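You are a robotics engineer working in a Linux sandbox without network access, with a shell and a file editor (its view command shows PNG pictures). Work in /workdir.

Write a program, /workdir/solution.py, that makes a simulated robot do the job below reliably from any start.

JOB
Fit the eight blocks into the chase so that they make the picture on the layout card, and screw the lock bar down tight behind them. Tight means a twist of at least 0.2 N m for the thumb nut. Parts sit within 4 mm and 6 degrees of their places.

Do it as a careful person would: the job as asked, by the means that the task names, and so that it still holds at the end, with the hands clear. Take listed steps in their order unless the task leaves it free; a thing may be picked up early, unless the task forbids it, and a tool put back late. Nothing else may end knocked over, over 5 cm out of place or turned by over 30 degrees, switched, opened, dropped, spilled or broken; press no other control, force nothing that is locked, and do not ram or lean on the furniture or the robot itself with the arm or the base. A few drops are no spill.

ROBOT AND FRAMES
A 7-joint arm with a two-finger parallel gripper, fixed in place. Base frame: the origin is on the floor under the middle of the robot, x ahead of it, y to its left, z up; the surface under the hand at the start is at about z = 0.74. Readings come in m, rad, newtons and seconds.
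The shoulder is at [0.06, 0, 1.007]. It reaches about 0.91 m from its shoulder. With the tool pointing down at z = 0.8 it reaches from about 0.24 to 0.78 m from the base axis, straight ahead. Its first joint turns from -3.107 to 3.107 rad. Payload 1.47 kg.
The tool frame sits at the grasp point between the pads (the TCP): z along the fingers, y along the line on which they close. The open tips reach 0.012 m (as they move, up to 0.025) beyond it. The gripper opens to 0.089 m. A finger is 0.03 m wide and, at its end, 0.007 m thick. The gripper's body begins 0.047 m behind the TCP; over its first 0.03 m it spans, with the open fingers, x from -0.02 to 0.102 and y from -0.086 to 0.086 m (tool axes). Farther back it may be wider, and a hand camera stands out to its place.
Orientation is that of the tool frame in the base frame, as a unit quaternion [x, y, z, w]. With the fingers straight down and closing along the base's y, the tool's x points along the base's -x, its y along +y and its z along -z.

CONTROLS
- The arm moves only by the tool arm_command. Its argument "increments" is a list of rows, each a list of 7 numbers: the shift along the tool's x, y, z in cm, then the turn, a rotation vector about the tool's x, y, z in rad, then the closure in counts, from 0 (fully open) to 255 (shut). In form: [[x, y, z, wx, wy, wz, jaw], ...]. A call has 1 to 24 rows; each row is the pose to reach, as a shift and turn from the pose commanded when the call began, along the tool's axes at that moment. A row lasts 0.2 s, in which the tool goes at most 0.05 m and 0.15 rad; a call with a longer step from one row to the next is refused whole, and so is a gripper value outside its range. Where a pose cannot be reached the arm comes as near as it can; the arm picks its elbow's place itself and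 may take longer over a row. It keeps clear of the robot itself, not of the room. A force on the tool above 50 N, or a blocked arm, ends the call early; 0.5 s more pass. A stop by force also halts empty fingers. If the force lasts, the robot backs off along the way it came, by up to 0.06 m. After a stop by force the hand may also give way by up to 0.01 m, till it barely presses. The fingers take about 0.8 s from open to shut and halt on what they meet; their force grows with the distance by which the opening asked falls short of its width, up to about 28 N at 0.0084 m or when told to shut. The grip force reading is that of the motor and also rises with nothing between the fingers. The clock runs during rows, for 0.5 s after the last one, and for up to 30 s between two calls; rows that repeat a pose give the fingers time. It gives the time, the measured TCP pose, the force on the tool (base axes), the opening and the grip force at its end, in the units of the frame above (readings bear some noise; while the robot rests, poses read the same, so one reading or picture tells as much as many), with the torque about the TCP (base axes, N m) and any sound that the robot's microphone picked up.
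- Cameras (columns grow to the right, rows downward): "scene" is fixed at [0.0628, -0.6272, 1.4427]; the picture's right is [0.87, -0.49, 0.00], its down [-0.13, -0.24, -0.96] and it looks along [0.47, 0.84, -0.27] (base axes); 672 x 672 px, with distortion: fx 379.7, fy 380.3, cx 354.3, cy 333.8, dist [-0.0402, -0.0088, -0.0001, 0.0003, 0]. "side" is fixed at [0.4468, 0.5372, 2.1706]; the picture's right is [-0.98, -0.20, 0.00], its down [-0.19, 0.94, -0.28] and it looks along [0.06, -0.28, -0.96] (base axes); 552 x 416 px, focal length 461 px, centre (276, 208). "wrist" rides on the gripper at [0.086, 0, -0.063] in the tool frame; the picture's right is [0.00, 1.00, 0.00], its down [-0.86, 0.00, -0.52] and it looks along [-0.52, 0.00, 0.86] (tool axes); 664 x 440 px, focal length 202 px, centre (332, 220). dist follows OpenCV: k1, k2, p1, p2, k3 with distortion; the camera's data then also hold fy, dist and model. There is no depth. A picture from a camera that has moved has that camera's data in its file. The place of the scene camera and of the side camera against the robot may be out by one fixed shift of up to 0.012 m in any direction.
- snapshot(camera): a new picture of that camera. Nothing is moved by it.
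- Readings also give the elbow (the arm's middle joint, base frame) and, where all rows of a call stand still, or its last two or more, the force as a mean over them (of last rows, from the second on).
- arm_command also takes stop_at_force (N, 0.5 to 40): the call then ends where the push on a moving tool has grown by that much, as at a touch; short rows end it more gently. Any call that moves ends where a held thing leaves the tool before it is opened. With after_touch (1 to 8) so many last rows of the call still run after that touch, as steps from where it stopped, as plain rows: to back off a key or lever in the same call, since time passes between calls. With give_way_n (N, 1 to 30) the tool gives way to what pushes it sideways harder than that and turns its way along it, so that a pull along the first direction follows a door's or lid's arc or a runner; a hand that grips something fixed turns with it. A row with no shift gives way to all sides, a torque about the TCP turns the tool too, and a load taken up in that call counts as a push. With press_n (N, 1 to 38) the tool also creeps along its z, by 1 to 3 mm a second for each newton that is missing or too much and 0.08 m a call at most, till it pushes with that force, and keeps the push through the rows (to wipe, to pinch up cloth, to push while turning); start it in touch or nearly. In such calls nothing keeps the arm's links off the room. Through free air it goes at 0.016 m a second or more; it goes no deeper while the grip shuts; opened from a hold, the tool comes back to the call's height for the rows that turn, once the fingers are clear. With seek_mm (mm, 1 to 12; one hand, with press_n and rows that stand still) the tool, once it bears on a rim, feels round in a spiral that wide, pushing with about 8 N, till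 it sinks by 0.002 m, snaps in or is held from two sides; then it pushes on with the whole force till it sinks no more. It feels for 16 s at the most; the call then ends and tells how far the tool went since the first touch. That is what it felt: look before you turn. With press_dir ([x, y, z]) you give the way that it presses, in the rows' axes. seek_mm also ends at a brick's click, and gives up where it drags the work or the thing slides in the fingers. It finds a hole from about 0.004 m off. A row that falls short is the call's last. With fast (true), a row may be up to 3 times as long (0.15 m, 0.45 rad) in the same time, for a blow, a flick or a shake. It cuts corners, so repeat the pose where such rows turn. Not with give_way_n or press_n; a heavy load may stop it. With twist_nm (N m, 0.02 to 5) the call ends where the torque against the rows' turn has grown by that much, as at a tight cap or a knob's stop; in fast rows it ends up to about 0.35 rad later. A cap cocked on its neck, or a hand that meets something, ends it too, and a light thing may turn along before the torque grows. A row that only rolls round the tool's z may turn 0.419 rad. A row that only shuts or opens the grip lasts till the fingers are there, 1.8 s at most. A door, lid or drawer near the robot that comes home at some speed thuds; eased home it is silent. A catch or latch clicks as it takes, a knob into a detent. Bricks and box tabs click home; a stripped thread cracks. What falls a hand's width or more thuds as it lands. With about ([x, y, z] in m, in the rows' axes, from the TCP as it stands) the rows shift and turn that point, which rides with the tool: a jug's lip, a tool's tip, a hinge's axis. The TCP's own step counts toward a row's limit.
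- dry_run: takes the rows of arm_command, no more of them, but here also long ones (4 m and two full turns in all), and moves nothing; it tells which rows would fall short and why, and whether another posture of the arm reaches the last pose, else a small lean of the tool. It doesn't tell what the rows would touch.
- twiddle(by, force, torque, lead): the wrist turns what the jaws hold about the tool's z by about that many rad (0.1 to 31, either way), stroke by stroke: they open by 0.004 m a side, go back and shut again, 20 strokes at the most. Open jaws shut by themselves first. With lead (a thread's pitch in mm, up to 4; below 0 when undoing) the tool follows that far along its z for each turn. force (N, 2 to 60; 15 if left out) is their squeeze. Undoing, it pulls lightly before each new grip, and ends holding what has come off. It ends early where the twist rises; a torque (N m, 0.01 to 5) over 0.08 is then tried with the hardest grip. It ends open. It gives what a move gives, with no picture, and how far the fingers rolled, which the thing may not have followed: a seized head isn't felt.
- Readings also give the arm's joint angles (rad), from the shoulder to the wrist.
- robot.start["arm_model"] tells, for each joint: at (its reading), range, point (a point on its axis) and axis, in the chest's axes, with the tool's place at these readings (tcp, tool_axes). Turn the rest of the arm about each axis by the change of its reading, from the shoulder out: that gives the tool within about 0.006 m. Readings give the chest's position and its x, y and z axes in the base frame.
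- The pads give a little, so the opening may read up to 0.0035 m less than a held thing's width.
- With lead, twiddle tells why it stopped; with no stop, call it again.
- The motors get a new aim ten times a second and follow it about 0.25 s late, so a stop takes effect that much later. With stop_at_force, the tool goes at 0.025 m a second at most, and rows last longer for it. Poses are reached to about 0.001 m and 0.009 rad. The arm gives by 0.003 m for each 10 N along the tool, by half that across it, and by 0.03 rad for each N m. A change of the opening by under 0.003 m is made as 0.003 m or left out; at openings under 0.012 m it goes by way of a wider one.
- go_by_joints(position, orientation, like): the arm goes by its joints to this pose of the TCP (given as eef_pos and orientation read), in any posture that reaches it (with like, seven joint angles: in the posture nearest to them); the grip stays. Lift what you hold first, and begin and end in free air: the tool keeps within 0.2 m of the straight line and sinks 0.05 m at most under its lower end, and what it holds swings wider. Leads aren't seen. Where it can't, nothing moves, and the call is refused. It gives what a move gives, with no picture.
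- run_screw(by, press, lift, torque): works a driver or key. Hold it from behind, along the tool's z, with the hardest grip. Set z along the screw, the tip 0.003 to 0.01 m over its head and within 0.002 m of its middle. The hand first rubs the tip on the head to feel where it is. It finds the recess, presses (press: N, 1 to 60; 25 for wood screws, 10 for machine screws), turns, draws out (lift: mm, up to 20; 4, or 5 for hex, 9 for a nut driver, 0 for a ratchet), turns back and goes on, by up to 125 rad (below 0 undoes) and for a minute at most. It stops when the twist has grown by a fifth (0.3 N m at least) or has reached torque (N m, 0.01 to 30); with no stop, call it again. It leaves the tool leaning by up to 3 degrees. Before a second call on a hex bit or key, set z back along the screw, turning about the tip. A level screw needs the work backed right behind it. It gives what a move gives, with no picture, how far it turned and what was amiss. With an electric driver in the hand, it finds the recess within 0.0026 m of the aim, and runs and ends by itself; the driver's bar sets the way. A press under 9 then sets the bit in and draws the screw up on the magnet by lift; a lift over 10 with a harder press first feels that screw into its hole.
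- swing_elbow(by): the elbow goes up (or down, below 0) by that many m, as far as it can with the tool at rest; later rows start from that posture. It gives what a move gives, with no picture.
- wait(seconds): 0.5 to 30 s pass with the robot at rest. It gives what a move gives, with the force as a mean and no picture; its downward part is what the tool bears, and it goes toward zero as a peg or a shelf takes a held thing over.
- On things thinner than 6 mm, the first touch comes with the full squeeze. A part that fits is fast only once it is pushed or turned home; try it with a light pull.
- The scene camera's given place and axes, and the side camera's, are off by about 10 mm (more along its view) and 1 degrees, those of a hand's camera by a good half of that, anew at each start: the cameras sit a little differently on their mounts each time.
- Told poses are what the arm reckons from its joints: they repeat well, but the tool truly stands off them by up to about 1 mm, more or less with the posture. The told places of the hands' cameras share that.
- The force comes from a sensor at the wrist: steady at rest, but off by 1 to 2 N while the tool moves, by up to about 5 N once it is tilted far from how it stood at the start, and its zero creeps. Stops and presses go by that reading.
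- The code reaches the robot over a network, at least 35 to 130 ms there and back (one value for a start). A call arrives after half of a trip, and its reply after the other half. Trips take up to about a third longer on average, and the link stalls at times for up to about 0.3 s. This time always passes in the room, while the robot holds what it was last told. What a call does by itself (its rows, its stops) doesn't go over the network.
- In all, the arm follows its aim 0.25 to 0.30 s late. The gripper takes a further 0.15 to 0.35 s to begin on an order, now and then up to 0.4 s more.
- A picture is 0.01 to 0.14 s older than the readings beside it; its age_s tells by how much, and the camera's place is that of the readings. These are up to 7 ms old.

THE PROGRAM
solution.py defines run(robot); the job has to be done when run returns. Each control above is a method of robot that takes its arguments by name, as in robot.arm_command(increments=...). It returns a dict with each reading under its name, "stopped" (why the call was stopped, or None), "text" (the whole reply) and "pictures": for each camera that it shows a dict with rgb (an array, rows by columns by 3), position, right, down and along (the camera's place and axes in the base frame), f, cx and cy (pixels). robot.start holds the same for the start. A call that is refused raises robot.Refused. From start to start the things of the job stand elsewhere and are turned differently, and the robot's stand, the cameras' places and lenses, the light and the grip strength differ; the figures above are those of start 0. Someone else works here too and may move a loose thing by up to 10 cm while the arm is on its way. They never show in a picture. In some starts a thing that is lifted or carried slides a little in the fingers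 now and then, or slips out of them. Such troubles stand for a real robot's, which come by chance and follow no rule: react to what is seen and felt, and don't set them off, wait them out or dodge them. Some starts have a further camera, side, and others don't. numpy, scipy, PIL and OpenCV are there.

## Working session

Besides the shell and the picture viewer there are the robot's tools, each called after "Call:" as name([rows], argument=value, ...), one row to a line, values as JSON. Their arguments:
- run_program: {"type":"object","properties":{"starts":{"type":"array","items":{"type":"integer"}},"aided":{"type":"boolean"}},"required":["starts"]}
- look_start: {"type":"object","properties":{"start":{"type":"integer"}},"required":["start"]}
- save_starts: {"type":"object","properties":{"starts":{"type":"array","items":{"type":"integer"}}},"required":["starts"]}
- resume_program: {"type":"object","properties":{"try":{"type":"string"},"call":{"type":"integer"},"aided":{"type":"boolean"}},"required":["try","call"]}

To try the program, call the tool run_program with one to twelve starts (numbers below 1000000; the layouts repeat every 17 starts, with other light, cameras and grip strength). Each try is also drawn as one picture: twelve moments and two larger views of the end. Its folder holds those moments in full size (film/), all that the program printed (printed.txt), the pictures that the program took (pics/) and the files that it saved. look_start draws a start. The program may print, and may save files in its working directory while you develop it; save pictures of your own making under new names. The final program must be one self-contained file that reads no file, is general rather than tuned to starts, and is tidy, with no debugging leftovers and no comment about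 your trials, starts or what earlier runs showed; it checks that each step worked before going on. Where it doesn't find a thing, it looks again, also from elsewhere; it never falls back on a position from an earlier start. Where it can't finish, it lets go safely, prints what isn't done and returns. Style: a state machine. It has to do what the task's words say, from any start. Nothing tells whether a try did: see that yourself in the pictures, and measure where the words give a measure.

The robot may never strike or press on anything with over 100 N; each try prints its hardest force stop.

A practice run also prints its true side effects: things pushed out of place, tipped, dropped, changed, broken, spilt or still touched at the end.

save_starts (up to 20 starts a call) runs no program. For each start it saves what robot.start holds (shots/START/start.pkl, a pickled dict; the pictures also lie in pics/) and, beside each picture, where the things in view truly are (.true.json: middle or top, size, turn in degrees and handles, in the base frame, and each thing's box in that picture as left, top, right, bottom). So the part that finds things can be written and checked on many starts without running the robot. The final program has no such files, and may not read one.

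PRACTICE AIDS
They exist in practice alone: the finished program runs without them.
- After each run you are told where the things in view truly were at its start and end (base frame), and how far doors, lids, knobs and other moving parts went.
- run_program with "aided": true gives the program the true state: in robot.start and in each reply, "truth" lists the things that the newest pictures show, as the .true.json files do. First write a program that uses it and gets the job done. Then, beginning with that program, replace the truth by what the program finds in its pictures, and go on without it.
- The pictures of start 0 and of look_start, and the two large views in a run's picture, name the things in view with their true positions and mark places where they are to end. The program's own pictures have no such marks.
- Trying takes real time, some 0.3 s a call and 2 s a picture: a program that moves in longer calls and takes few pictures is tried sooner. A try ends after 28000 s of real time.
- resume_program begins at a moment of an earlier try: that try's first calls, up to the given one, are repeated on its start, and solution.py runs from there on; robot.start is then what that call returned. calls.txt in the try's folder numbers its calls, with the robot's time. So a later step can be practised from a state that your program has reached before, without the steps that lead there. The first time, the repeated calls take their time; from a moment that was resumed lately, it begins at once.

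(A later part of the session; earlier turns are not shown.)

```bash
cd /workdir && wc -l src/*.py dev/debug.py && cat src/70_job.py
```

```text
   104 src/10_head.py
   467 src/20_things.py
   296 src/30_view.py
   232 src/40_world.py
   160 src/45_tumble.py
   172 src/50_arm.py
   247 src/60_plan.py
   530 src/70_job.py
    69 dev/debug.py
  2277 total


# --------------------------------------------------------------------------- the job

SURVEY_HEIGHT = 1.07
MOST_TRIES = 30
MOST_TROUBLES = 40
SEATED, TIGHT, FIRM = 0.12, 0.23, 0.32  # twists on a thumb nut, N m


class Job:
    """The state machine: each state is a method that returns the next one."""

    def __init__(self, robot):
        self.arm = Arm(robot)
        self.chain = self.arm.chain
        self.world = World()
        self.planner = Planner(self.world, self.chain)
        self.part = None
        self.grip = None
        self.aside = False
        self.hold = None
        self.searches = 0
        self.doubt = False

    def run(self):
        state, troubles = self.locate, []
        while state is not None:
            try:
                state = state()
            except (Trouble, self.arm.robot.Refused) as trouble:
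                print(f"Trouble: {trouble}")
                troubles.append(str(trouble))
                hopeless = len(troubles) > MOST_TROUBLES or troubles.count(troubles[-1]) > 10
                state = self.finish if hopeless else self.recover

    # Moving and looking

    def look(self):
        return self.arm.snapshot(self.world.eye)

    def holding(self):
        return self.hold is not None and abs(self.arm.gap - self.grip.width) < 5 * MM

    def check_hold(self):
        if self.hold is not None and not self.holding():
            raise Trouble(f"the {self.part.name} slipped out of the fingers")

    def go(self, poses):
        arrived = self.arm.follow(poses + poses[-1:])
        self.check_hold()
        if not arrived:
            raise Trouble(f"the arm was stopped: {self.arm.reply['stopped']}")
        miss = six_of(inverse(self.arm.tool) @ poses[-1])
        if np.abs(miss * [1, 1, 1, 0.1, 0.1, 0.1]).max() > 6 * MM:
            self.arm.aim = self.arm.tool
            raise Trouble("the arm fell short of its goal")

    def travel(self, goal):
        held = cargo = None
        if self.hold is not None:
            held, cargo = self.part, carry(self.hold, self.part.corners)
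        self.arm.raise_elbow()
        self.go(self.planner.route(self.arm.aim, goal, self.arm.gap, held, cargo))

    def feel(self, goal, force=3.0):
        met = self.arm.feel(goal, force)
        self.check_hold()
        return met

    def rise(self):
        """Go straight up till the finger tips, and what they hold, pass over everything."""
        lowest = carry(self.arm.tool, hand_points(round(self.arm.gap / MM)))[:, 2].min()
        if self.hold is not None:
            lowest = min(lowest, self.part.lowest(self.arm.tool @ self.hold))
        short = self.world.table + CARRY_HEIGHT - lowest
        if short > 3 * MM:
            self.arm.line(raised(self.arm.aim, short), 0.008)
            self.check_hold()

    def station(self, bearing, distance=0.5, height=SURVEY_HEIGHT):
        return self.chain.posed([distance, bearing, height, 0, 0, -0.45])

    def chase_bearing(self):
        return self.chain.polar(self.world.chase @ DOWN)[1]

    # States

    def locate(self):
        """Find the chase and the card from high up."""
        arm, world, views = self.arm, self.world, []
        arm.line(at_height(arm.aim, max(arm.aim[2, 3], SURVEY_HEIGHT + 0.02)))
        first = self.chain.polar(arm.aim)[1]
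        arm.jump(self.station(first, 0.42, SURVEY_HEIGHT + 0.02))

        def view_from(bearing):
            self.go(self.chain.sweep(self.chain.polar(arm.aim),
                                     self.chain.polar(self.station(bearing, 0.46))))
            views.append(self.look())

        for turn in (0, 0.5, -0.5, -1.0, 1.0, 1.5, -1.5):
            view_from(first + turn)
            world.eye.balance(views[0])
            world.find_chase(views, arm.tool[:2, 3])
            if world.chase is not None:
                break
        else:
            raise Trouble("the chase was not found")
        for turn in (-0.55, 0.55, 0):
            view_from(self.chase_bearing() + turn)
        world.eye.balance(views[-1])
        world.calibrate(views, 0.2 * MM)
        world.find_card(views)
        if world.card is None:
            raise Trouble("the layout card was not found")
        self.overview = views
        return self.calibrate

    def calibrate(self):
        """See the chase from several sides, to learn how the camera sits on the hand."""
        world, views = self.world, list(self.overview)
        for point, yaw, lean in (((0, 0.03, 0.09), np.pi / 2, -0.45), ((0, 0.04, 0.05), np.pi / 2, 0),
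                                 ((-0.01, 0.07, 0.05), 0, 0), ((0.05, 0.07, 0.07), 0, -0.45),
                                 ((0.01, 0.07, 0.05), np.pi, 0),
                                 ((-0.05, 0.07, 0.07), np.pi, -0.45)):
            tool = world.chase @ tips_at(point, yaw, FULL_GAP, lean)
            if world.room(tool, FULL_GAP) > 0.01 and self.chain.solve(tool) is not None:
                self.travel(tool)
                views.append(self.look())
        if not (world.calibrate(views, 3 * MM) and world.calibrate(views, 3 * MM)):
            raise Trouble("the views of the chase disagree")
        world.find_card(self.overview)
        world.search(world.parts, self.overview, world.chase[:2, 3], 0.65, 1.25)
        return self.choose

    def survey(self):
        """Look over the table for the parts whose places are not known."""
        world = self.world
        self.searches += 1
        distance, height = ((0.46, SURVEY_HEIGHT), (0.4, 0.95), (0.58, 1.0))[self.searches % 3]
        views = []
        for turn in (0, 0.5, 1.0, -0.5, -1.0):
            tool = self.station(self.chase_bearing() + turn, distance, height)
            if world.room(tool, self.arm.gap) > 0.015:
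                self.travel(tool)
                views.append(self.look())
                lost = [part for part in world.loose() if part.pose is None]
                world.search(lost, views, world.chase[:2, 3], 0.65, 1.25)
                if self.part.pose is not None:
                    return self.choose
        spots, signs = likely_spots(world, [Clues(view, world) for view in views],
                                    world.chase[:2, 3], 0.6)
        signs[np.linalg.norm(spots - self.chain.shoulder, axis=1) > 0.85] = 0
        if signs.max() > 0.3:
            self.part.trail = spots[signs.argmax(), :2]
        return self.choose

    def hunt(self):
        """Look closely, from several sides, for a lost part that may lie any way up."""
        arm, world, views = self.arm, self.world, []
        trail, self.part.trail = self.part.trail, None

        def view_from(tool):
            self.travel(tool)
            arm.open_to(FULL_GAP)
            views.append(self.look())
            world.observe(views[-1], self.part, forget=False)

        def turn_to(tool):
            return abs(self.chain.polar(tool)[3] - self.chain.polar(arm.aim)[3])

        def likeliest(clues):
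            spots, signs = likely_spots(world, clues, trail, 0.14)
            signs = signs - 2 * np.linalg.norm(spots[:, :2] - trail, axis=1)
            return spots[signs.argmax(), :2]

        view_from(min(self.planner.lookouts(trail), key=turn_to))
        tools = self.planner.lookouts(likeliest([Clues(views[0], world)]))
        for tool in sorted([tools[0], tools[len(tools) // 2], tools[-1]], key=turn_to):
            view_from(tool)
        clues = [Clues(view, world) for view in views]
        spot = likeliest(clues)
        finds = [(*Tumble(world, part, clues, spot).solve(), part)
                 for part in world.parts if part.pose is None]
        _, share, pose, part = max(finds, key=lambda find: find[0])
        if share > 0.15:
            self.part.trail = trail
            world.adopt(part, pose, views)
        return self.choose

    def choose(self):
        """Find what is lost and clear what is in the way; then go on with the next part."""
        world, planner, loose = self.world, self.planner, self.world.loose()
        if not loose:
            return self.review if self.doubt else self.finish
        self.part = part = loose[0]
        strays = [other for other in loose if other.pose is not None and not world.on_stud(other)
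                  and (other.tumbled or other is not part and world.in_chase(other)
                       and not world.in_place(other))]
        if part.pose is not None and not strays:
            if planner.pusher(part) is not None:
                return self.push_home
            if world.in_place(part) and (part.tight if part.kind == "nut" else not part.suspect):
                part.fitted = True
                self.doubt |= len(loose) == 1 or loose[1] is world.bar
                return self.choose
        part.tries += 1
        if part.tries > MOST_TRIES:
            return self.finish
        for self.part in loose:
            if self.part.pose is None and self.part.trail is not None:
                return self.hunt
        self.part = part
        if part.pose is None:
            return self.survey
        if not strays and self.doubt:
            return self.review
        if not strays and world.on_stud(part):
            return self.reach_nut
        self.grip = None if strays else planner.pick(part, part.pose, planner.fitting_grips(part))
        self.aside = self.grip is None
        if self.aside:
            uppermost = max(strays, key=lambda one: one.pose[2, 3], default=part)
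            self.part, self.grip = planner.clearing(uppermost)
        return self.approach

    def approach(self):
        """Hover over the part and see that it, and the room around it, are as planned."""
        part, planned = self.part, self.part.pose
        self.travel(self.planner.hover(part, planned, self.grip))
        self.arm.open_to(self.grip.opening)
        if part not in self.world.observe(self.look()) and not part.tumbled:
            part.lose()
            return self.choose
        if part.kind == "nut" and not part.tumbled:
            part.pose = shift(*part.pose[:3, 3], yaw_of(planned))
        if (apart(part.pose, planned) > 0.01 or abs(wrap(yaw_of(part.pose) - yaw_of(planned))) > 0.2
                or not self.planner.workable(part, part.pose, self.grip, self.grip.opening)):
            return self.choose
        return self.grasp

    def grasp(self):
        arm, world, part, grip = self.arm, self.world, self.part, self.grip
        tool = part.pose @ grip.tool
        arm.line(self.planner.hover(part, part.pose, grip))
        if not arm.feel(tool, 4.0, 4 * MM):
            arm.settle(tool, 0.7 * MM)
        elif not part.tumbled or arm.tool[2, 3] > tool[2, 3] + 3 * MM:
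            raise Trouble(f"the fingers met something on the way down to the {part.name}")
        if not part.tumbled:
            fit = world.trace_part(self.look(), part, part.pose, 2 * MM)
            if fit.agreement < 0.65 or apart(fit.pose, part.pose) > 2.5 * MM:
                raise Trouble(f"the {part.name} has been moved")
        arm.open_to(0)
        if abs(arm.gap - grip.width) > 3.5 * MM:
            raise Trouble(f"the fingers did not shut on the {part.name}")
        if part.tumbled:
            part.pose = arm.tool @ inverse(grip.tool)
        else:
            part.pose = world.trace_part(self.look(), part, fit.pose, 2 * MM).pose
        part.fitted = part.suspect = part.tight = False
        part.pushes = 0
        self.hold = inverse(arm.tool) @ part.pose
        arm.line(self.planner.lifted(part, part.pose) @ inverse(self.hold), 0.008)
        self.check_hold()
        return self.set_aside if self.aside else self.bring

    def see_hold(self, view):
        """Measure how the held part sits in the fingers; it can slide and swing between them."""
        part, before = self.part, self.hold
        pivot = shift(z=tip_reach(self.grip.width) - 5 * MM)
        bodies = self.world.surroundings(part)

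        def fit_from(start, slide, reaches):
            return fit_marks(view, lambda x: view.tool @ pivot @ nudge(x) @ inverse(pivot) @ start,
                             (slide, 0.1 * MM, 3 * MM, 0.003, 0.02, 0.003), part.marks, reaches,
                             **bodies)

        fit = fit_from(before, 0.4 * MM, (3, 2, 1.5))
        if fit.agreement < 0.88:
            fits = [fit_from(pivot @ nudge([x, 0, z, 0, swing, 0]) @ inverse(pivot) @ before,
                             2 * MM, (6, 3, 1.5, 1.5))
                    for x in (0, -4 * MM, 4 * MM) for z in (0, 5 * MM) for swing in (0, -0.15, 0.15)]
            best = max(fits, key=lambda one: one.agreement)
            fit = best if best.agreement > fit.agreement + 0.06 else fit
        if fit.agreement < 0.65:
            return False
        self.hold = inverse(view.tool) @ fit.pose
        part.pose = fit.pose
        return True

    def bring(self):
        """Carry the part over its place and measure it there, together with the chase."""
        world, part = self.world, self.part
        if part.kind == "nut":
            yaw = np.mean(self.planner.stroke(part))
            self.hold = self.hold @ shift(yaw=yaw_of(inverse(self.hold)) - yaw)
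        goal = self.planner.lifted(part, self.planner.goal(part, self.grip))
        self.travel(goal @ inverse(self.hold))
        view = self.look()
        if not self.see_hold(view):
            return self.set_aside
        world.observe(view, part)
        if abs(replace(self.grip, tool=inverse(self.hold)).lean - self.grip.lean) > 0.1:
            return self.set_aside
        return {"block": self.seat_block, "bar": self.seat_bar, "nut": self.start_nut}[part.kind]

    def held_at(self, x, y, z):
        """The tool pose that has the held part at an offset from its place in the chase."""
        return self.world.chase @ shift(x, y, z) @ self.part.home @ inverse(self.hold)

    def held_offset(self):
        return (inverse(self.world.chase @ self.part.home) @ self.arm.tool @ self.hold)[:3, 3]

    def slide(self, way, force):
        """Move along the chase's axes till something is met, and ease off again."""
        self.feel(shift(*self.world.chase[:3, :3] @ way) @ self.arm.aim, force)
        self.arm.relax()

    def lower_block(self):
        """Lower the held block past its neighbours, then past the wall. Tells whether it went."""
        part = self.part
        x, y = self.planner.entry(part, self.grip.set_back)
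        self.arm.settle(self.held_at(x, y, RELIEF_TOP + 2 * MM))
        if self.feel(self.held_at(x, y, WALL_TOP + 3 * MM)):
            return False
        if abs(part.home[0, 3] + part.boxes[:, 0]).max() > INNER - 2 * MM:
            self.feel(self.held_at(-1.8 * MM * np.sign(part.home[0, 3]), y, WALL_TOP + 3 * MM), 4.0)
            self.arm.relax()
        return not self.feel(raised(self.arm.aim, -WALL_TOP - MM), 5.0)

    def seat_block(self):
        """Lower the block and slide it home. If it catches twice, the last two are set anew."""
        if not self.lower_block():
            if self.aside:
                for other in [part for part in self.world.parts if part.fitted][-2:]:
                    other.fitted, other.suspect = False, True
            raise Trouble(f"the {self.part.name} caught on the way down")
        x, y, _ = self.held_offset()
        self.slide([(2.5 if self.part.home[0, 3] > 0 else -2.5) * MM - x, 0, 0], 3.0)
        if not self.grip.set_back:
            self.slide([0, -4 * MM - y, 0], 4.0)
        self.slide([0, 0, -4 * MM], 4.0)
        self.let_go()
        return self.inspect

    def let_go(self):
        part, pose = self.part, self.arm.tool @ self.hold
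        part.found_at(shift(*pose[:2, 3], part.lowest(pose), yaw_of(pose)))
        self.hold = None
        self.arm.open_to(self.grip.width + RELEASE)
        self.rise()
        if tilt_of(pose) > 1:
            part.lose()
            self.arm.line(at_height(self.arm.aim, self.world.table + 0.12))

    def inspect(self):
        """See where the part has come to lie."""
        arm, world, part = self.arm, self.world, self.part
        arm.line(at_height(arm.aim, part.pose[2, 3] + 0.07) @ shift(-0.01))
        if world.room(arm.aim, FULL_GAP) > FINGER_ROOM:
            arm.open_to(FULL_GAP)
        seen = world.observe(self.look())
        if part not in seen:
            raise Trouble(f"the {part.name} is not where it was put")
        self.doubt |= any(other.fitted and world.lag_of(other) > 2 * MM for other in seen
                          if other.kind == "block")
        return self.choose

    def review(self):
        """See, if need be from both sides, that all that was fitted still lies in its place."""
        world, self.doubt = self.world, False
        astray = fitted = [part for part in world.parts
                           if part.fitted and not (part.kind == "block" and world.bar.fitted)]
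        seen = []
        for x, yaw in ((-0.01, 0), (0.01, np.pi)):
            tool = world.chase @ tips_at([x, 0.09, 0.065], yaw, FULL_GAP)
            if astray and self.planner.reaches(tool):
                self.travel(tool)
                self.arm.open_to(FULL_GAP)
                seen += world.observe(self.look())
                astray = [part for part in astray if not (part in seen and world.in_place(part))]
        for part in fitted:
            if part not in seen:
                part.lose()
            elif part in astray or self.planner.pusher(part) is not None:
                part.fitted = False
        return self.choose

    def push_home(self):
        arm, part = self.arm, self.part
        tool = self.planner.pusher(part)
        part.pushes += 1
        arm.open_to(0)
        self.travel(raised(tool, 0.03))
        arm.settle(raised(tool, 0.021), 0.7 * MM)
        if self.feel(tool):
            raise Trouble(f"the fingers met something behind the {part.name}")
        self.slide([0, -self.world.lag_of(part) - 9 * MM, 0], 7.0)
        self.slide([0, 2 * MM, 0], 7.0)
        part.pose = self.world.chase @ part.home
        self.rise()
        arm.line(shift(*(part.pose - arm.aim)[:2, 3]) @ arm.aim)
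        return self.inspect

    def lower_on_studs(self):
        """Lower the held part over the studs, feeling for them if it lands on their tops."""
        arm, top = self.arm, STUD_TOP - self.part.home[2, 3]
        arm.settle(self.held_at(0, 0, top + 2 * MM), 0.35 * MM)
        self.feel(self.held_at(0, 0, -3 * MM), 7.0)
        if self.held_offset()[2] > top - 3.5 * MM:
            arm.follow([arm.aim] * 2, press_n=8, seek_mm=3)
            self.check_hold()
        return self.held_offset()[2]

    def seat_bar(self):
        if self.lower_on_studs() > 2.5 * MM:
            raise Trouble("the lock bar caught on the way down")
        self.let_go()
        return self.inspect

    def start_nut(self):
        if self.lower_on_studs() > STUD_TOP - BAR_TOP - 3.5 * MM:
            raise Trouble(f"the {self.part.name} did not go on its stud")
        self.part.pose, self.hold = self.arm.tool @ self.hold, None
        return self.screw_nut

    def reach_nut(self):
        """Bring the open fingers round a nut that already sits on its stud."""
        tool = self.planner.twister(self.part, np.mean(self.planner.stroke(self.part)))
        self.travel(raised(tool, 0.03))
        self.arm.open_to(NUT_WIDTH + RELEASE)
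        if self.feel(tool, 4.0):
            raise Trouble(f"the fingers met something on the way down to the {self.part.name}")
        return self.screw_nut

    def screw_nut(self):
        """Run the nut down stroke by stroke, then tighten it slowly by its twist."""
        arm, nut = self.arm, self.part
        end, begin = self.planner.stroke(nut)
        trim = np.zeros(2)

        def stroke(angle, step, twist):
            """Take a new grip and turn. Tells whether the nut held against that twist."""
            arm.open_to(NUT_WIDTH + RELEASE)
            tool = shift(*trim) @ self.planner.twister(nut, (begin + end + angle) / 2)
            arm.roll(yaw_of(inverse(arm.aim) @ tool), 0.35)
            arm.line(tool)
            idle = arm.force
            arm.open_to(0)
            if abs(arm.gap - NUT_WIDTH) > 2 * MM:
                raise Trouble(f"the {nut.name} is not on its stud")
            held = not arm.roll(angle, step, twist_nm=twist)
            trim[:] = np.clip(trim + 0.06 * MM * (arm.force - idle)[:2], -2 * MM, 2 * MM)
            return held and "torque" in arm.reply["stopped"]

        short, stalls = min(0.6, begin - end), 0
        for _ in range(int(9 * 2 * np.pi / (begin - end))):
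            if stroke(begin - end, 0.22, SEATED):
                stalls += 1
                nut.tight = stroke(short, 0.04, TIGHT) and stroke(short, 0.04, TIGHT)
                if nut.tight or stalls > 5:
                    break
            else:
                stalls = 0
        stroke(short, 0.04, FIRM)
        nut.pose = self.world.chase @ nut.home
        arm.open_to(NUT_WIDTH + RELEASE)
        self.rise()
        return self.inspect

    def set_aside(self):
        """Put the held part down on a free spot of the table."""
        arm, part = self.arm, self.part
        self.aside = True
        self.grip = replace(self.grip, tool=inverse(self.hold))
        spot = self.planner.parking(part, self.grip, arm.tool)
        self.travel(self.planner.lifted(part, spot) @ self.grip.tool)
        view = self.look()
        part.pose = view.tool @ self.hold
        self.see_hold(view)
        self.world.observe(view, part)
        tool = spot @ inverse(self.hold)
        arm.line(raised(tool, 0.03))
        self.feel(raised(tool, -5 * MM), 4.0)
        self.let_go()
        return self.choose

    def recover(self):
        """Get clear. A held part is tried once more, then put down; any other is sought anew."""
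        arm, part = self.arm, self.part
        if part is None:
            return self.locate
        self.doubt = True
        arm.work_fingers()
        if self.holding():
            self.rise()
            again, self.aside = not self.aside, True
            return self.bring if again else self.set_aside
        if self.hold is not None:
            part.pose, self.hold = arm.tool @ self.hold, None
        if not part.fitted:
            part.lose()
        if arm.jaw == JAW_COUNTS[0] and arm.gap > 3 * MM:
            arm.open_to(arm.gap + RELEASE)
        way = np.array([0, 0, 1]) - arm.aim[:3, 1] * arm.aim[2, 1]
        short = max(0, self.world.table + 0.11 - arm.aim[2, 3])
        arm.line(shift(*way / way[2] * short) @ arm.aim, 0.008)
        return self.choose

    def finish(self):
        """Put down what is held, take the hand away and tell how far the job got."""
        arm, world = self.arm, self.world
        try:
            if self.holding():
                self.feel(at_height(arm.aim, world.table))
                self.let_go()
            self.hold = None
            arm.open_to(arm.gap + RELEASE)
            arm.line(at_height(arm.aim, SURVEY_HEIGHT))
        except (Trouble, arm.robot.Refused) as trouble:
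            print(f"Trouble: {trouble}")
        undone = [f"the {part.name} is not {'tight' if part.fitted else 'in its place'}"
                  for part in world.parts
                  if not part.fitted or (part.kind == "nut" and not part.tight)]
        print("Not done: " + "; ".join(undone) if undone else "Done: the forme is locked up.")


def run(robot):
    Job(robot).run()
```

```bash
cd /workdir && cat src/10_head.py src/20_things.py
```

```text
"""Fit eight printing blocks into a chase and screw the lock bar down behind them.

Lengths are in metres and poses are 4 x 4 matrices. The chase frame has its origin on the
floor of the chase, at the middle of the closed end; y runs to the open end and z up.
"""
import itertools
from dataclasses import dataclass, replace
from functools import cached_property, lru_cache

import cv2
import numpy as np
from scipy.ndimage import gaussian_filter1d
from scipy.spatial import cKDTree
from scipy.spatial.transform import Rotation

MM = 0.001


class Trouble(Exception):
    """A step did not go as meant; the state machine looks again and goes on from there."""


# --------------------------------------------------------------------------- poses

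def shift(x=0.0, y=0.0, z=0.0, yaw=0.0):
    c, s = np.cos(yaw), np.sin(yaw)
    return np.array([[c, -s, 0, x], [s, c, 0, y], [0, 0, 1, z], [0, 0, 0, 1.0]])


def rigid(axes, origin):
    pose = np.eye(4)
    pose[:3, :3], pose[:3, 3] = axes, origin
    return pose


def nudge(six):
    """The pose made of a shift and a rotation vector."""
    return rigid(cv2.Rodrigues(np.array(six[3:6], float))[0], six[:3])


def six_of(pose):
    return np.r_[pose[:3, 3], Rotation.from_matrix(pose[:3, :3]).as_rotvec()]


def inverse(pose):
    return rigid(pose[:3, :3].T, -pose[:3, :3].T @ pose[:3, 3])


def carry(pose, points):
    return np.asarray(points) @ pose[:3, :3].T + pose[:3, 3]


def yaw_of(pose):
    return np.arctan2(pose[1, 0], pose[0, 0])


def tilt_of(pose):
    return np.arccos(np.clip(pose[2, 2], -1, 1))


def wrap(angle):
    return (angle + np.pi) % (2 * np.pi) - np.pi


def direction(angle):
    return np.stack([np.cos(angle), np.sin(angle)], -1)


def between(a, b, share):
    """The pose a share of the straight way from a to b."""
    return a @ nudge(share * six_of(inverse(a) @ b))


def raised(pose, by):
    return shift(z=by) @ pose


def at_height(pose, z):
    return raised(pose, z - pose[2, 3])


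def apart(a, b):
    """Level distance between two poses."""
    return np.linalg.norm(a[:2, 3] - b[:2, 3])


def box_edges(box, spacing):
    """Points along the twelve edges of a box."""
    points = []
    for axis in range(3):
        spans = list(box)
        spans[axis] = np.linspace(*box[axis], int((box[axis, 1] - box[axis, 0]) / spacing) + 2)
        points.append(np.stack(np.meshgrid(*spans), -1).reshape(-1, 3))
    return np.vstack(points)


def box_distance(points, boxes):
    """Distance of each point from each box ((x0, x1), (y0, y1), ...); below 0 inside it."""
    out = np.maximum(boxes[..., 0] - points[:, None], points[:, None] - boxes[..., 1])
    return np.linalg.norm(np.maximum(out, 0), axis=-1) + np.minimum(out.max(-1), 0)


def mm_boxes(*boxes):
    return np.array(boxes, float) * MM


# --------------------------------------------------------------------------- the things

TABLE = 0.74
CELL = 26 * MM
UNDERSIZE = 0.2 * MM
BLOCK_TOP = 21.9 * MM
RELIEF_TOP = 23.3 * MM
BAR_TOP = 12 * MM
NUT_TOP = 23 * MM
NUT_WIDTH = 25.6 * MM
PLATE = 10 * MM
WALL_TOP = 10 * MM
INNER = 65.6 * MM
STUD_TOP = 24 * MM
STUDS = np.array([[-44, 153.2], [44, 153.2]]) * MM
NUT_PROFILE = np.array([[3, 0], [7.6, 0], [7.6, 13], [12.4, 13], [12.4, 23], [3, 23]]) * MM

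PLATE_BOXES = mm_boxes(((-99.5, 99.5), (-15.8, 173), (-10, 0)))
WALL_BOXES = mm_boxes(((-79.6, -65.6), (-14, 165), (0, 10)), ((65.6, 79.6), (-14, 165), (0, 10)),
                      ((-79.6, 79.6), (-14, 0), (0, 10)))
STUD_BOXES = mm_boxes(*[((x - 3, x + 3), (y - 3, y + 3), (0, 24)) for x, y in STUDS / MM])
BOLT_BOXES = mm_boxes(*[((x - 5, x + 5), (y - 5, y + 5), (0, 3))
                        for x in (-89, 89) for y in (-5, 162)])
CHASE_BOXES = np.vstack([PLATE_BOXES, WALL_BOXES, STUD_BOXES, BOLT_BOXES])

# The card's frame lies at the middle of its lower edge; its face leans back from there.
CARD_FACE = nudge([0, 0, 0, np.radians(62), 0, 0])
CARD_BOXES = mm_boxes(((-210, 210), (0, 300), (-20, 0)), ((-210, 210), (70, 250), (-45, 0)),
                      ((-210, 210), (85, 180), (-100, 0)), ((-210, 210), (85, 115), (-170, 0)))

# The forme as the layout card draws it, with the lock bar at the top.
LAYOUT = ("HHHQQ",
          "HZZQQ",
          "ZZBBB",
          "LLLBC",
          "SSTCC")

# Its picture, in millimetres and degrees.
# Flower: ink, middle, radii of heart, petal root and petal tip, half width, petal directions.
FLOWERS = (("purple", (-16.9, 86.0), 7.2, 9.6, 42.5, 8.7,
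            (13.8, 56.3, 103.2, 147.6, 189.1, 235.9, 279.1, 322.9)),
           ("pink", (46, 112), 3.4, 4.6, 16.9, 5.1, (26.8, 103.3, 174.9, 243.2, 317.5)),
           ("blue", (-45, 18), 2.9, 4.3, 15.7, 3.8, (2.0, 57.5, 123.1, 179.9, 241.3, 299.7)))
DOTS = (("blue", (20, 123), 3.5), ("orange", (-57, 45), 3.5), ("pink", (55, 32), 4.5))
LEAVES = (((-34.9, 33.4), (-6.5, 32.4), 5.6), ((-20.1, 7.5), (2.3, 14.7), 4.4),
          ((13.2, 8.4), (56.9, 14.2), 8.2), ((25.0, 41.7), (45.5, 22.6), 5.4),
          ((39.1, 62.1), (60.5, 73.8), 4.7))
STEMS = (((12.7, 2.1), (-1.5, 28.4), (-7.4, 46.0)),
         ((2.7, 25.2), (19.4, 39.3), (35.8, 61.6), (45.5, 95.2)))
PETAL = ((0, 0.06), (0.25, 0.56), (0.5, 0.95), (0.68, 0.99), (0.82, 0.8), (0.93, 0.52), (1, 0.13))
LEAF = ((0, 0.17), (0.15, 0.71), (0.32, 0.93), (0.5, 1), (0.68, 0.94), (0.85, 0.64), (1, 0.14))

# Colours as they look once the camera is balanced on the table top.
PAINTS = {"table": (70, 120, 120), "cream": (183, 187, 155), "wood": (80, 72, 48),
          "purple": (93, 71, 153), "pink": (185, 90, 130), "blue": (58, 108, 170),
          "green": (60, 124, 76), "orange": (185, 145, 55), "red": (153, 73, 64),
          "steel": (150, 170, 175), "dark": (52, 60, 62), "paper": (185, 205, 193),
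          "brass": (115, 100, 41), "gleam": (215, 215, 115), "tan": (175, 150, 100)}
BARE = ("table", "steel", "dark", "paper")
BRASSY = ("brass", "gleam", "orange", "cream", "wood", "tan")

# The kinds of surface, each with the paints that it may show.
SURFACES = {"bare": BARE, "wood": ("wood", "tan", "brass"), "cream": ("cream", "gleam"),
            "brass": ("brass", "gleam", "orange"),
            **{ink: (ink,) for ink in ("purple", "pink", "blue", "green", "orange", "red")}}


def blade(root, tip, half_width, profile):
    """The anticlockwise outline of a petal, leaf or piece of stem."""
    axis = np.subtract(tip, root)
    along, width = np.array(profile).T[:, :, None]
    aside = width * half_width * np.array([-axis[1], axis[0]]) / np.linalg.norm(axis)
    return np.vstack([root + along * axis - aside, (root + along * axis + aside)[::-1]])


def disc(middle, radius, count=12):
    return middle + radius * direction(np.arange(count) * 2 * np.pi / count)


def make_picture():
    """The picture as (ink, outline in the chase frame) pairs."""
    shapes = [(ink, disc(middle, radius)) for ink, middle, radius in DOTS]
    for ink, middle, heart, root, tip, half_width, angles in FLOWERS:
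        shapes.append(("orange", disc(middle, heart)))
        shapes += [(ink, blade(middle + root * way, middle + tip * way, half_width, PETAL))
                   for way in direction(np.radians(angles))]
    shapes += [("green", blade(*leaf, LEAF)) for leaf in LEAVES]
    shapes += [("green", blade(start, end, 1.6, ((0, 1), (1, 1))))
               for stem in STEMS for start, end in zip(stem, stem[1:])]
    return [(ink, outline * MM) for ink, outline in shapes]


PICTURE = make_picture()


def ink_at(points, margin=0.0):
    """The paint that the picture has at, or within a margin of, points of the chase frame."""
    paints = np.full(len(points), "cream", object)
    for ink, outline in PICTURE:
        contour = np.float32(outline / MM)
        paints[[cv2.pointPolygonTest(contour, point, True) > -margin / MM
                for point in (points[:, :2] / MM).tolist()]] = ink
    return paints


# --------------------------------------------------------------------------- how things look
# A mark is a point on an edge of a thing. Its colour channel drops where the edge is crossed
# outward. An upright wall shows its foot when it faces the camera and its top when it does not;
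# a height of NaN leaves the mark out in that case. A rim borders on what lies behind the thing.
# A pattern lists, for a thing seen from above, (weight, points, paints expected there).

MARK = np.dtype([("point", float, 3), ("foot", float), ("along", float, 3),
                 ("outward", float, 3), ("channel", float, 3), ("rim", bool)])
WARMTH = np.array([1.0, 0.0, -1.0])
REDNESS = np.array([1.0, -0.8, 0.0])
UNTEAL = np.array([1.0, -0.5, -0.5])
DARKNESS = -np.ones(3) / 3
ANY_CONTRAST = np.zeros(3)
SURROUND = ("table", "wood", "dark", "steel")


def line_marks(start, end, top, foot, channel, rim=True, spacing=2 * MM):
    """Marks on a level edge that has the thing on its left."""
    way = np.subtract(end, start)
    length = np.linalg.norm(way)
    marks = np.zeros(int(round(length / spacing)), MARK)
    share = (np.arange(len(marks))[:, None] + 0.5) / max(len(marks), 1)
    marks["point"][:, :2], marks["point"][:, 2] = start + share * way, top
    marks["along"], marks["outward"] = np.r_[way, 0] / length, np.r_[way[1], -way[0], 0] / length
    marks["foot"], marks["channel"], marks["rim"] = foot, channel, rim
    return marks


def loop_marks(outline, *rest, **options):
    return np.concatenate([line_marks(start, end, *rest, **options)
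                           for start, end in zip(outline, np.roll(outline, -1, 0))])


def lattice(x, y, spacing):
    """Points that fill a rectangle."""
    x, y = (np.linspace(*span, max(1, int(round((span[1] - span[0]) / spacing)) + 1))
            for span in (x, y))
    return np.stack(np.meshgrid(x, y), -1).reshape(-1, 2)


def chase_marks():
    edges = [((-60, -0.2), (60, -0.2), np.nan, 0, DARKNESS, -1),
             ((-60, -13.7), (60, -13.7), WALL_TOP, np.nan, UNTEAL, 1),
             ((-35, 173), (35, 173), 0, np.nan, UNTEAL, -1)]
    for side in (-1, 1):
        edges += [((side * 99.4, -10), (side * 99.4, 168), 0, np.nan, UNTEAL, side),
                  ((side * 79.4, 15), (side * 79.4, 145), WALL_TOP, 0, DARKNESS, side),
                  ((side * 65.8, 8), (side * 65.8, 160), np.nan, 0, DARKNESS, -side)]
    return np.concatenate([line_marks(*np.array([a, b])[::way] * MM, *rest, spacing=4 * MM)
                           for a, b, *rest, way in edges])


def card_marks():
    """The lower part of the card's outline, in the frame of its face."""
    outline = np.array([[-0.21, 0.05], [-0.21, 0], [0.21, 0], [0.21, 0.05]])
    return np.concatenate([line_marks(start, end, 0, 0, np.array([1.0, -0.3, -0.3]),
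                                      spacing=np.linalg.norm(end - start) / 20)
                           for start, end in zip(outline, outline[1:])])


def strips(*rectangles, spacing):
    return np.vstack([lattice(x, y, spacing) for x, y in rectangles]) * MM


CHASE_MARKS = chase_marks()
CARD_MARKS = card_marks()
CHASE_PATTERN = [
    (2, strips(((-73, -73), (0, 155)), ((73, 73), (0, 155)), ((-60, 60), (-7, -7)), spacing=10),
     ("dark",)),
    (1, strips(((-52, 52), (15, 135)), ((-90, -90), (10, 150)), ((90, 90), (10, 150)),
               spacing=25), ("steel", "paper")),
    (1, strips(((-52, 52), (166, 166)), spacing=10), ("steel", "paper")),
    (2, strips(((-110, -110), (-10, 170)), ((110, 110), (-10, 170)), ((-90, 90), (-27, -27)),
               ((-90, 90), (184, 184)), spacing=15), ("table",))]
CARD_PATTERN = [
    (2, strips(((-200, 200), (8, 8)), spacing=12), ("paper", "steel", "cream")),
    (1, strips(((-200, 200), (-10, -10)), spacing=12), ("table",)),
    (1, strips(((-250, -226), (4, 4)), ((226, 250), (4, 4)), spacing=6), ("table",))]


@dataclass(eq=False)
class Part:
    """A loose part. Its own frame has the origin under it and the chase's axes when home.

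    A tumbled part does not stand level on the table or in the chase. A lost part has no pose,
    but may have a trail: the spot where it is to be looked for first. A suspect block may be
    in the way of the next one and is to be seated again.
    """
    name: str
    kind: str
    home: np.ndarray
    boxes: np.ndarray
    marks: np.ndarray
    pattern: list
    face: float
    pose: np.ndarray = None
    trail: np.ndarray = None
    tumbled: bool = False
    fitted: bool = False
    suspect: bool = False
    tight: bool = False
    tries: int = 0
    pushes: int = 0

    def found_at(self, pose, tumbled=False):
        self.pose, self.tumbled, self.trail = pose, tumbled, None

    def lose(self):
        if self.pose is not None:
            self.pose, self.trail = None, self.pose[:2, 3]
        self.fitted = self.tumbled = False

    @cached_property
    def corners(self):
        """Points along the edges of the part."""
        if self.kind == "nut":
            return np.vstack([np.c_[disc(np.zeros(2), radius, 16), np.full(16, z)]
                              for radius, z in NUT_PROFILE])
        return np.unique(body_points(self.boxes, 9 * MM), axis=0)

    def lowest(self, pose):
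        return carry(pose, self.corners)[:, 2].min()


def body_points(boxes, spacing=0.013):
    return np.vstack([box_edges(box, spacing) for box in boxes])


def footprint_distance(points, boxes):
    return box_distance(points[:, :2], boxes[:, :2]).min(1)


def surround(boxes):
    """Points a little way outside a thing's footprint."""
    span = np.stack([boxes[:, :2, 0].min(0) - 4 * MM, boxes[:, :2, 1].max(0) + 4 * MM], 1)
    points = lattice(*span, 4.5 * MM)
    return points[np.abs(footprint_distance(points, boxes) - 4.5 * MM) < 2.3 * MM]


def make_block(letter, name):
    cells = {(column, 4 - row) for row, line in enumerate(LAYOUT)
             for column, mark in enumerate(line) if mark == letter}
    middle = (np.min(list(cells), 0) + np.max(list(cells), 0)) / 2
    home = shift((middle[0] - 2) * CELL, (middle[1] + 0.5) * CELL)
    boxes, rim = [], []
    for cell in sorted(cells):
        centre = (cell - middle) * CELL
        box = np.vstack([centre[:, None] + CELL * np.array([-0.5, 0.5]), [0, BLOCK_TOP]])
        for axis, sign in ((0, -1), (0, 1), (1, -1), (1, 1)):
            normal = np.eye(2, dtype=int)[axis] * sign
            if tuple(cell + normal) not in cells:
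                box[axis, (sign + 1) // 2] -= sign * UNDERSIZE
                side = centre + normal * (CELL / 2 - UNDERSIZE)
                half = np.array([-normal[1], normal[0]]) * (CELL / 2 - MM)
                rim.append(line_marks(side - half, side + half, BLOCK_TOP, 0, WARMTH,
                                      spacing=3 * MM))
        boxes.append(box)
    boxes, rim = np.array(boxes), np.concatenate(rim)
    rim["point"][ink_at(carry(home, rim["point"]), 2 * MM) != "cream", 2] = np.nan
    inked = []
    for ink, outline in PICTURE:
        channel = np.subtract(PAINTS[ink], PAINTS["cream"])
        inked.append(loop_marks(outline - home[:2, 3], RELIEF_TOP, BLOCK_TOP,
                                channel / np.linalg.norm(channel), rim=False))
    inked = np.concatenate(inked)
    for offset in disc(np.zeros(2), 1.8 * MM, 4):
        inked = inked[footprint_distance(inked["point"][:, :2] + offset, boxes) <= 0]
    face = np.vstack([lattice(*box[:2] + [2.5 * MM, -2.5 * MM], 4 * MM) for box in boxes])
    paints = ink_at(face + home[:2, 3])
    pattern = [(np.mean(paints == paint), face[paints == paint], (paint,))
               for paint in sorted(set(paints))] + [(0.5, surround(boxes), SURROUND)]
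    return Part(name, "block", home, boxes, np.concatenate([rim, inked]), pattern, BLOCK_TOP)


def make_bar():
    boxes = mm_boxes(((-64, 64), (-22, 12), (0, 12)), ((-15, 15), (-6, 6), (12, 34)))
    outline = np.array([[-64, -22], [64, -22], [64, 12], [-64, 12]]) * MM
    holes = STUDS * [1, 0]
    marks = [loop_marks(outline, BAR_TOP, 0, REDNESS, spacing=3 * MM)]
    marks += [loop_marks(disc(hole, 3.5 * MM, 16)[::-1], BAR_TOP, BAR_TOP, REDNESS, rim=False)
              for hole in holes]
    pattern = [(2, strips(((-60, 60), (-18, 8)), spacing=8), ("red",)),
               (1, surround(boxes), SURROUND)]
    return Part("lock bar", "bar", shift(0, STUDS[0, 1]), boxes, np.concatenate(marks), pattern,
                BAR_TOP)


def make_nut(name, stud):
    boxes = mm_boxes(((-12.5, 12.5), (-5, 5), (13, 22)), ((-5, 5), (-12.5, 12.5), (13, 22)),
                     ((-9.5, 9.5), (-9.5, 9.5), (13, 22)), ((-6, 6), (-6, 6), (0, 13)))
    middle = np.zeros(2)
    marks = [loop_marks(disc(middle, 12.35 * MM, 40), NUT_TOP, np.nan, ANY_CONTRAST),
             loop_marks(disc(middle, 7.6 * MM, 30), np.nan, 0, ANY_CONTRAST),
             loop_marks(disc(middle, 3.1 * MM, 16)[::-1], NUT_TOP, NUT_TOP, -DARKNESS, rim=False,
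                        spacing=MM)]
    top = np.vstack([disc(middle, 6.5 * MM), disc(middle, 9.5 * MM)])
    pattern = [(1, top, BRASSY + ("paper", "steel")), (0.5, top, BRASSY),
               (1, disc(middle, 17 * MM, 20), ("table", "dark", "red"))]
    return Part(name, "nut", shift(*stud, BAR_TOP), boxes, np.concatenate(marks), pattern, NUT_TOP)


@lru_cache(maxsize=None)
def skin_of(part, spacing):
    """Patches that cover a part: their middles, their normals times their areas, their surfaces."""
    def cells(span):
        count = int(np.ceil((span[1] - span[0]) / spacing))
        return np.linspace(*span, 2 * count + 1)[1::2], (span[1] - span[0]) / count

    patches = []
    if part.kind == "nut":
        for start, end in zip(NUT_PROFILE, NUT_PROFILE[1:]):
            length = np.linalg.norm(end - start)
            steps, size = cells((0, length))
            for radius, z in start + steps[:, None] * (end - start) / length:
                arcs, arc = cells((0, 2 * np.pi * radius))
                out, up = (end - start) / length * size * arc
                patches += [np.r_[radius * way, z, up * way, -out]
                            for way in direction(arcs / radius)]
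    else:
        for box, axis, side in itertools.product(part.boxes, range(3), range(2)):
            (rows, height), (columns, width) = cells(box[axis - 2]), cells(box[axis - 1])
            normal = np.eye(3)[axis] * (2 * side - 1)
            points = np.roll(list(itertools.product([box[axis, side]], rows, columns)), axis, 1)
            outside = box_distance(points + 0.5 * MM * normal, part.boxes).min(1) > 0
            patches += [np.r_[point, height * width * normal] for point in points[outside]]
    points, areas = np.split(np.float32(patches), 2, 1)
    names = np.full(len(points), {"block": "wood", "bar": "red", "nut": "brass"}[part.kind], object)
    if part.kind == "block":
        names[areas[:, 2] > 0] = ink_at(carry(part.home, points[areas[:, 2] > 0]))
    if part.kind == "bar":
        names[np.hypot(np.abs(points[:, 0]) - STUDS[1, 0], points[:, 1]) < 3.5 * MM] = "bare"
    return points, areas, np.array([list(SURFACES).index(name) for name in names])


def make_parts():
    """All the parts, in the order in which they go in."""
    names = (("S", "short block"), ("T", "small square block"), ("C", "corner block"),
             ("L", "long block"), ("B", "branch block"), ("Z", "zigzag block"),
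             ("Q", "large square block"), ("H", "hook block"))
    return ([make_block(*entry) for entry in names]
            + [make_bar(), make_nut("left thumb nut", STUDS[0]),
               make_nut("right thumb nut", STUDS[1])])


# --------------------------------------------------------------------------- the gripper

FULL_GAP = 0.0888
DOWN = np.diag([1.0, -1, -1, 1])
PALM_BOXES = mm_boxes(((-38, 38), (-60, 60), (-180, -47)))
HAND_BOXES = np.vstack([PALM_BOXES, mm_boxes(
    ((-52, 52), (-52, 52), (-320, -150)), ((-57, -30), (-28, 28), (-128, -86)),
    ((60, 105), (-24, 24), (-100, -47)), ((30, 70), (-14, 14), (-135, -80)))])


def tip_reach(gap):
    """How far the finger tips stand beyond the TCP: the fingers swing on parallel links."""
    return np.sqrt(0.055 ** 2 - (gap / 2 - 0.009) ** 2) - 0.0299


def finger_boxes(gap):
    tip = tip_reach(gap)
    return np.array([[[-0.015, 0.015], sorted([side * gap / 2, side * (gap / 2 + thick)]),
                      [tip - start, tip - end]] for side in (-1, 1)
                     for thick, start, end in ((0.007, 0.008, 0.0), (0.0127, 0.045, 0.0075),
                                               (0.036, 0.08, 0.04))])


@lru_cache(maxsize=None)
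def hand_points(gap_mm):
    """Points on the outside of the whole hand, close together on the finger tips."""
    knuckles = 63 + 0.27 * gap_mm
    boxes = np.vstack([finger_boxes(gap_mm * MM), HAND_BOXES,
                       mm_boxes(((-20, 20), (-knuckles, knuckles), (-110, -47)))])
    return np.vstack([box_edges(box, 4 * MM if box[2, 1] > 0.01 else 0.025) for box in boxes])


def tips_at(point, yaw, gap, lean=0.0):
    """The tool pose that puts the finger tips at a point, with the camera on the side of yaw."""
    return shift(*point, yaw) @ nudge([0, 0, 0, 0, lean, 0]) @ DOWN @ shift(z=-tip_reach(gap))


@dataclass
class Grip:
    """A way to hold a part: the tool's pose in the part's frame and the gap when shut."""
    tool: np.ndarray
    width: float
    cost: float
    opening: float = 0.0
    set_back: float = 0.0

    @property
    def lean(self):
        return np.arctan2(-self.tool[2, 0], -self.tool[2, 2])


def pinches(boxes):
    """The (middle, camera side, width, cost) of pinches on two opposite walls of some boxes."""
    balance = boxes[:, :2].mean((0, 2))
    for axis in (0, 1):
        across, along = boxes[:, axis], boxes[:, 1 - axis]
        for place in np.arange(along.mean(1).min() - 6 * MM, along.mean(1).max() + 7 * MM, 2 * MM):
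            near = (along[:, 0] < place + 17 * MM) & (along[:, 1] > place - 17 * MM)
            low, high = across[near].min(), across[near].max()
            pad = place + np.arange(-14.5, 15) * MM
            under = (along[:, :1] <= pad) & (pad <= along[:, 1:])
            faced = (under[across[:, 0] < low + MM].any(0) & under[across[:, 1] > high - MM].any(0))
            if faced.sum() >= min(19, np.ptp(along) / MM - 1):
                middle = np.roll([(low + high) / 2, place], axis)
                cost = 0.3 * abs(place - balance[1 - axis]) + (30 - faced.sum()) * MM
                for side in (0.5, 1.5):
                    yield middle, (side + axis / 2) * np.pi, high - low, cost


@lru_cache(maxsize=None)
def grips_of(part, leans):
    """The grips on a part in which the hand leans by given angles about its closing line."""
    if part.kind == "nut":
        ways = [(np.zeros(2), yaw, NUT_WIDTH, 0.0) for yaw in np.arange(24) * np.pi / 12]
    else:
        ways = list(pinches(part.boxes if part.kind == "block" else part.boxes[1:]))
    height = {"block": 12.5, "bar": 19, "nut": 8}[part.kind] * MM
    skin, grips = skin_of(part, 5 * MM)[0], []
    for (middle, yaw, width, cost), lean in itertools.product(ways, leans):
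        hand = np.vstack([finger_boxes(width + MM), HAND_BOXES])
        for rise in {0.0, min(15 * abs(np.sin(lean)), 3.2) * MM}:
            tool = tips_at([*middle, height + rise], yaw, width, lean)
            if box_distance(carry(inverse(tool), skin), hand).min() > 0:
                grips.append(Grip(tool, width, cost + rise + 0.2 * abs(lean)))
    return tuple(grips)


def grips_turned(part, axes):
    """The grips in which the tool has given axes in the part's frame, or is rolled a half turn."""
    x, y, z = (skin_of(part, 2 * MM)[0] @ axes).T
    step, least = (3, 3) if part.kind == "nut" else (5, 8)
    for middle in x.mean() + np.arange(-45, 46, step) * MM:
        across = 15 * MM - np.abs(x - middle)
        for tip in z[across > -2 * MM].min(initial=1.0) + np.arange(8, 27, step) * MM:
            inset = np.minimum(across, tip - z)
            under = y[inset > -2 * MM]
            if tip > z.min() + 0.06 or not 0.01 < np.ptp(under) < 0.08:
                continue
            left, right = ((x + 1j * z)[(inset > 2 * MM) & (np.abs(y - face) < 0.03 * MM)]
                           for face in (under.min(), under.max()))
            faced = np.sum((np.abs(left[:, None] - right) < 1.9 * MM).any(1))
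            if faced >= least:
                width = np.ptp(under)
                point = [middle, under.min() + width / 2, tip - tip_reach(width)]
                lever = np.hypot(middle - x.mean(), tip - 8 * MM - z.mean())
                for roll in (0, np.pi):
                    yield Grip(rigid(axes, axes @ point) @ shift(yaw=roll), width,
                               0.08 * least / faced + lever)


def grips_all_round(part):
    """Grips from every side, for a part that may lie any way up."""
    closings = [shift(yaw=yaw) for yaw in np.radians(range(0, 180, 20 if part.kind == "nut" else 90))]
    return [grip for closing in closings + [nudge([0, 0, 0, np.pi / 2, 0, 0])]
            for lean in np.radians(range(0, 360, 15))
            for grip in grips_turned(part, (closing @ nudge([0, 0, 0, 0, lean, 0]))[:3, :3])]
```

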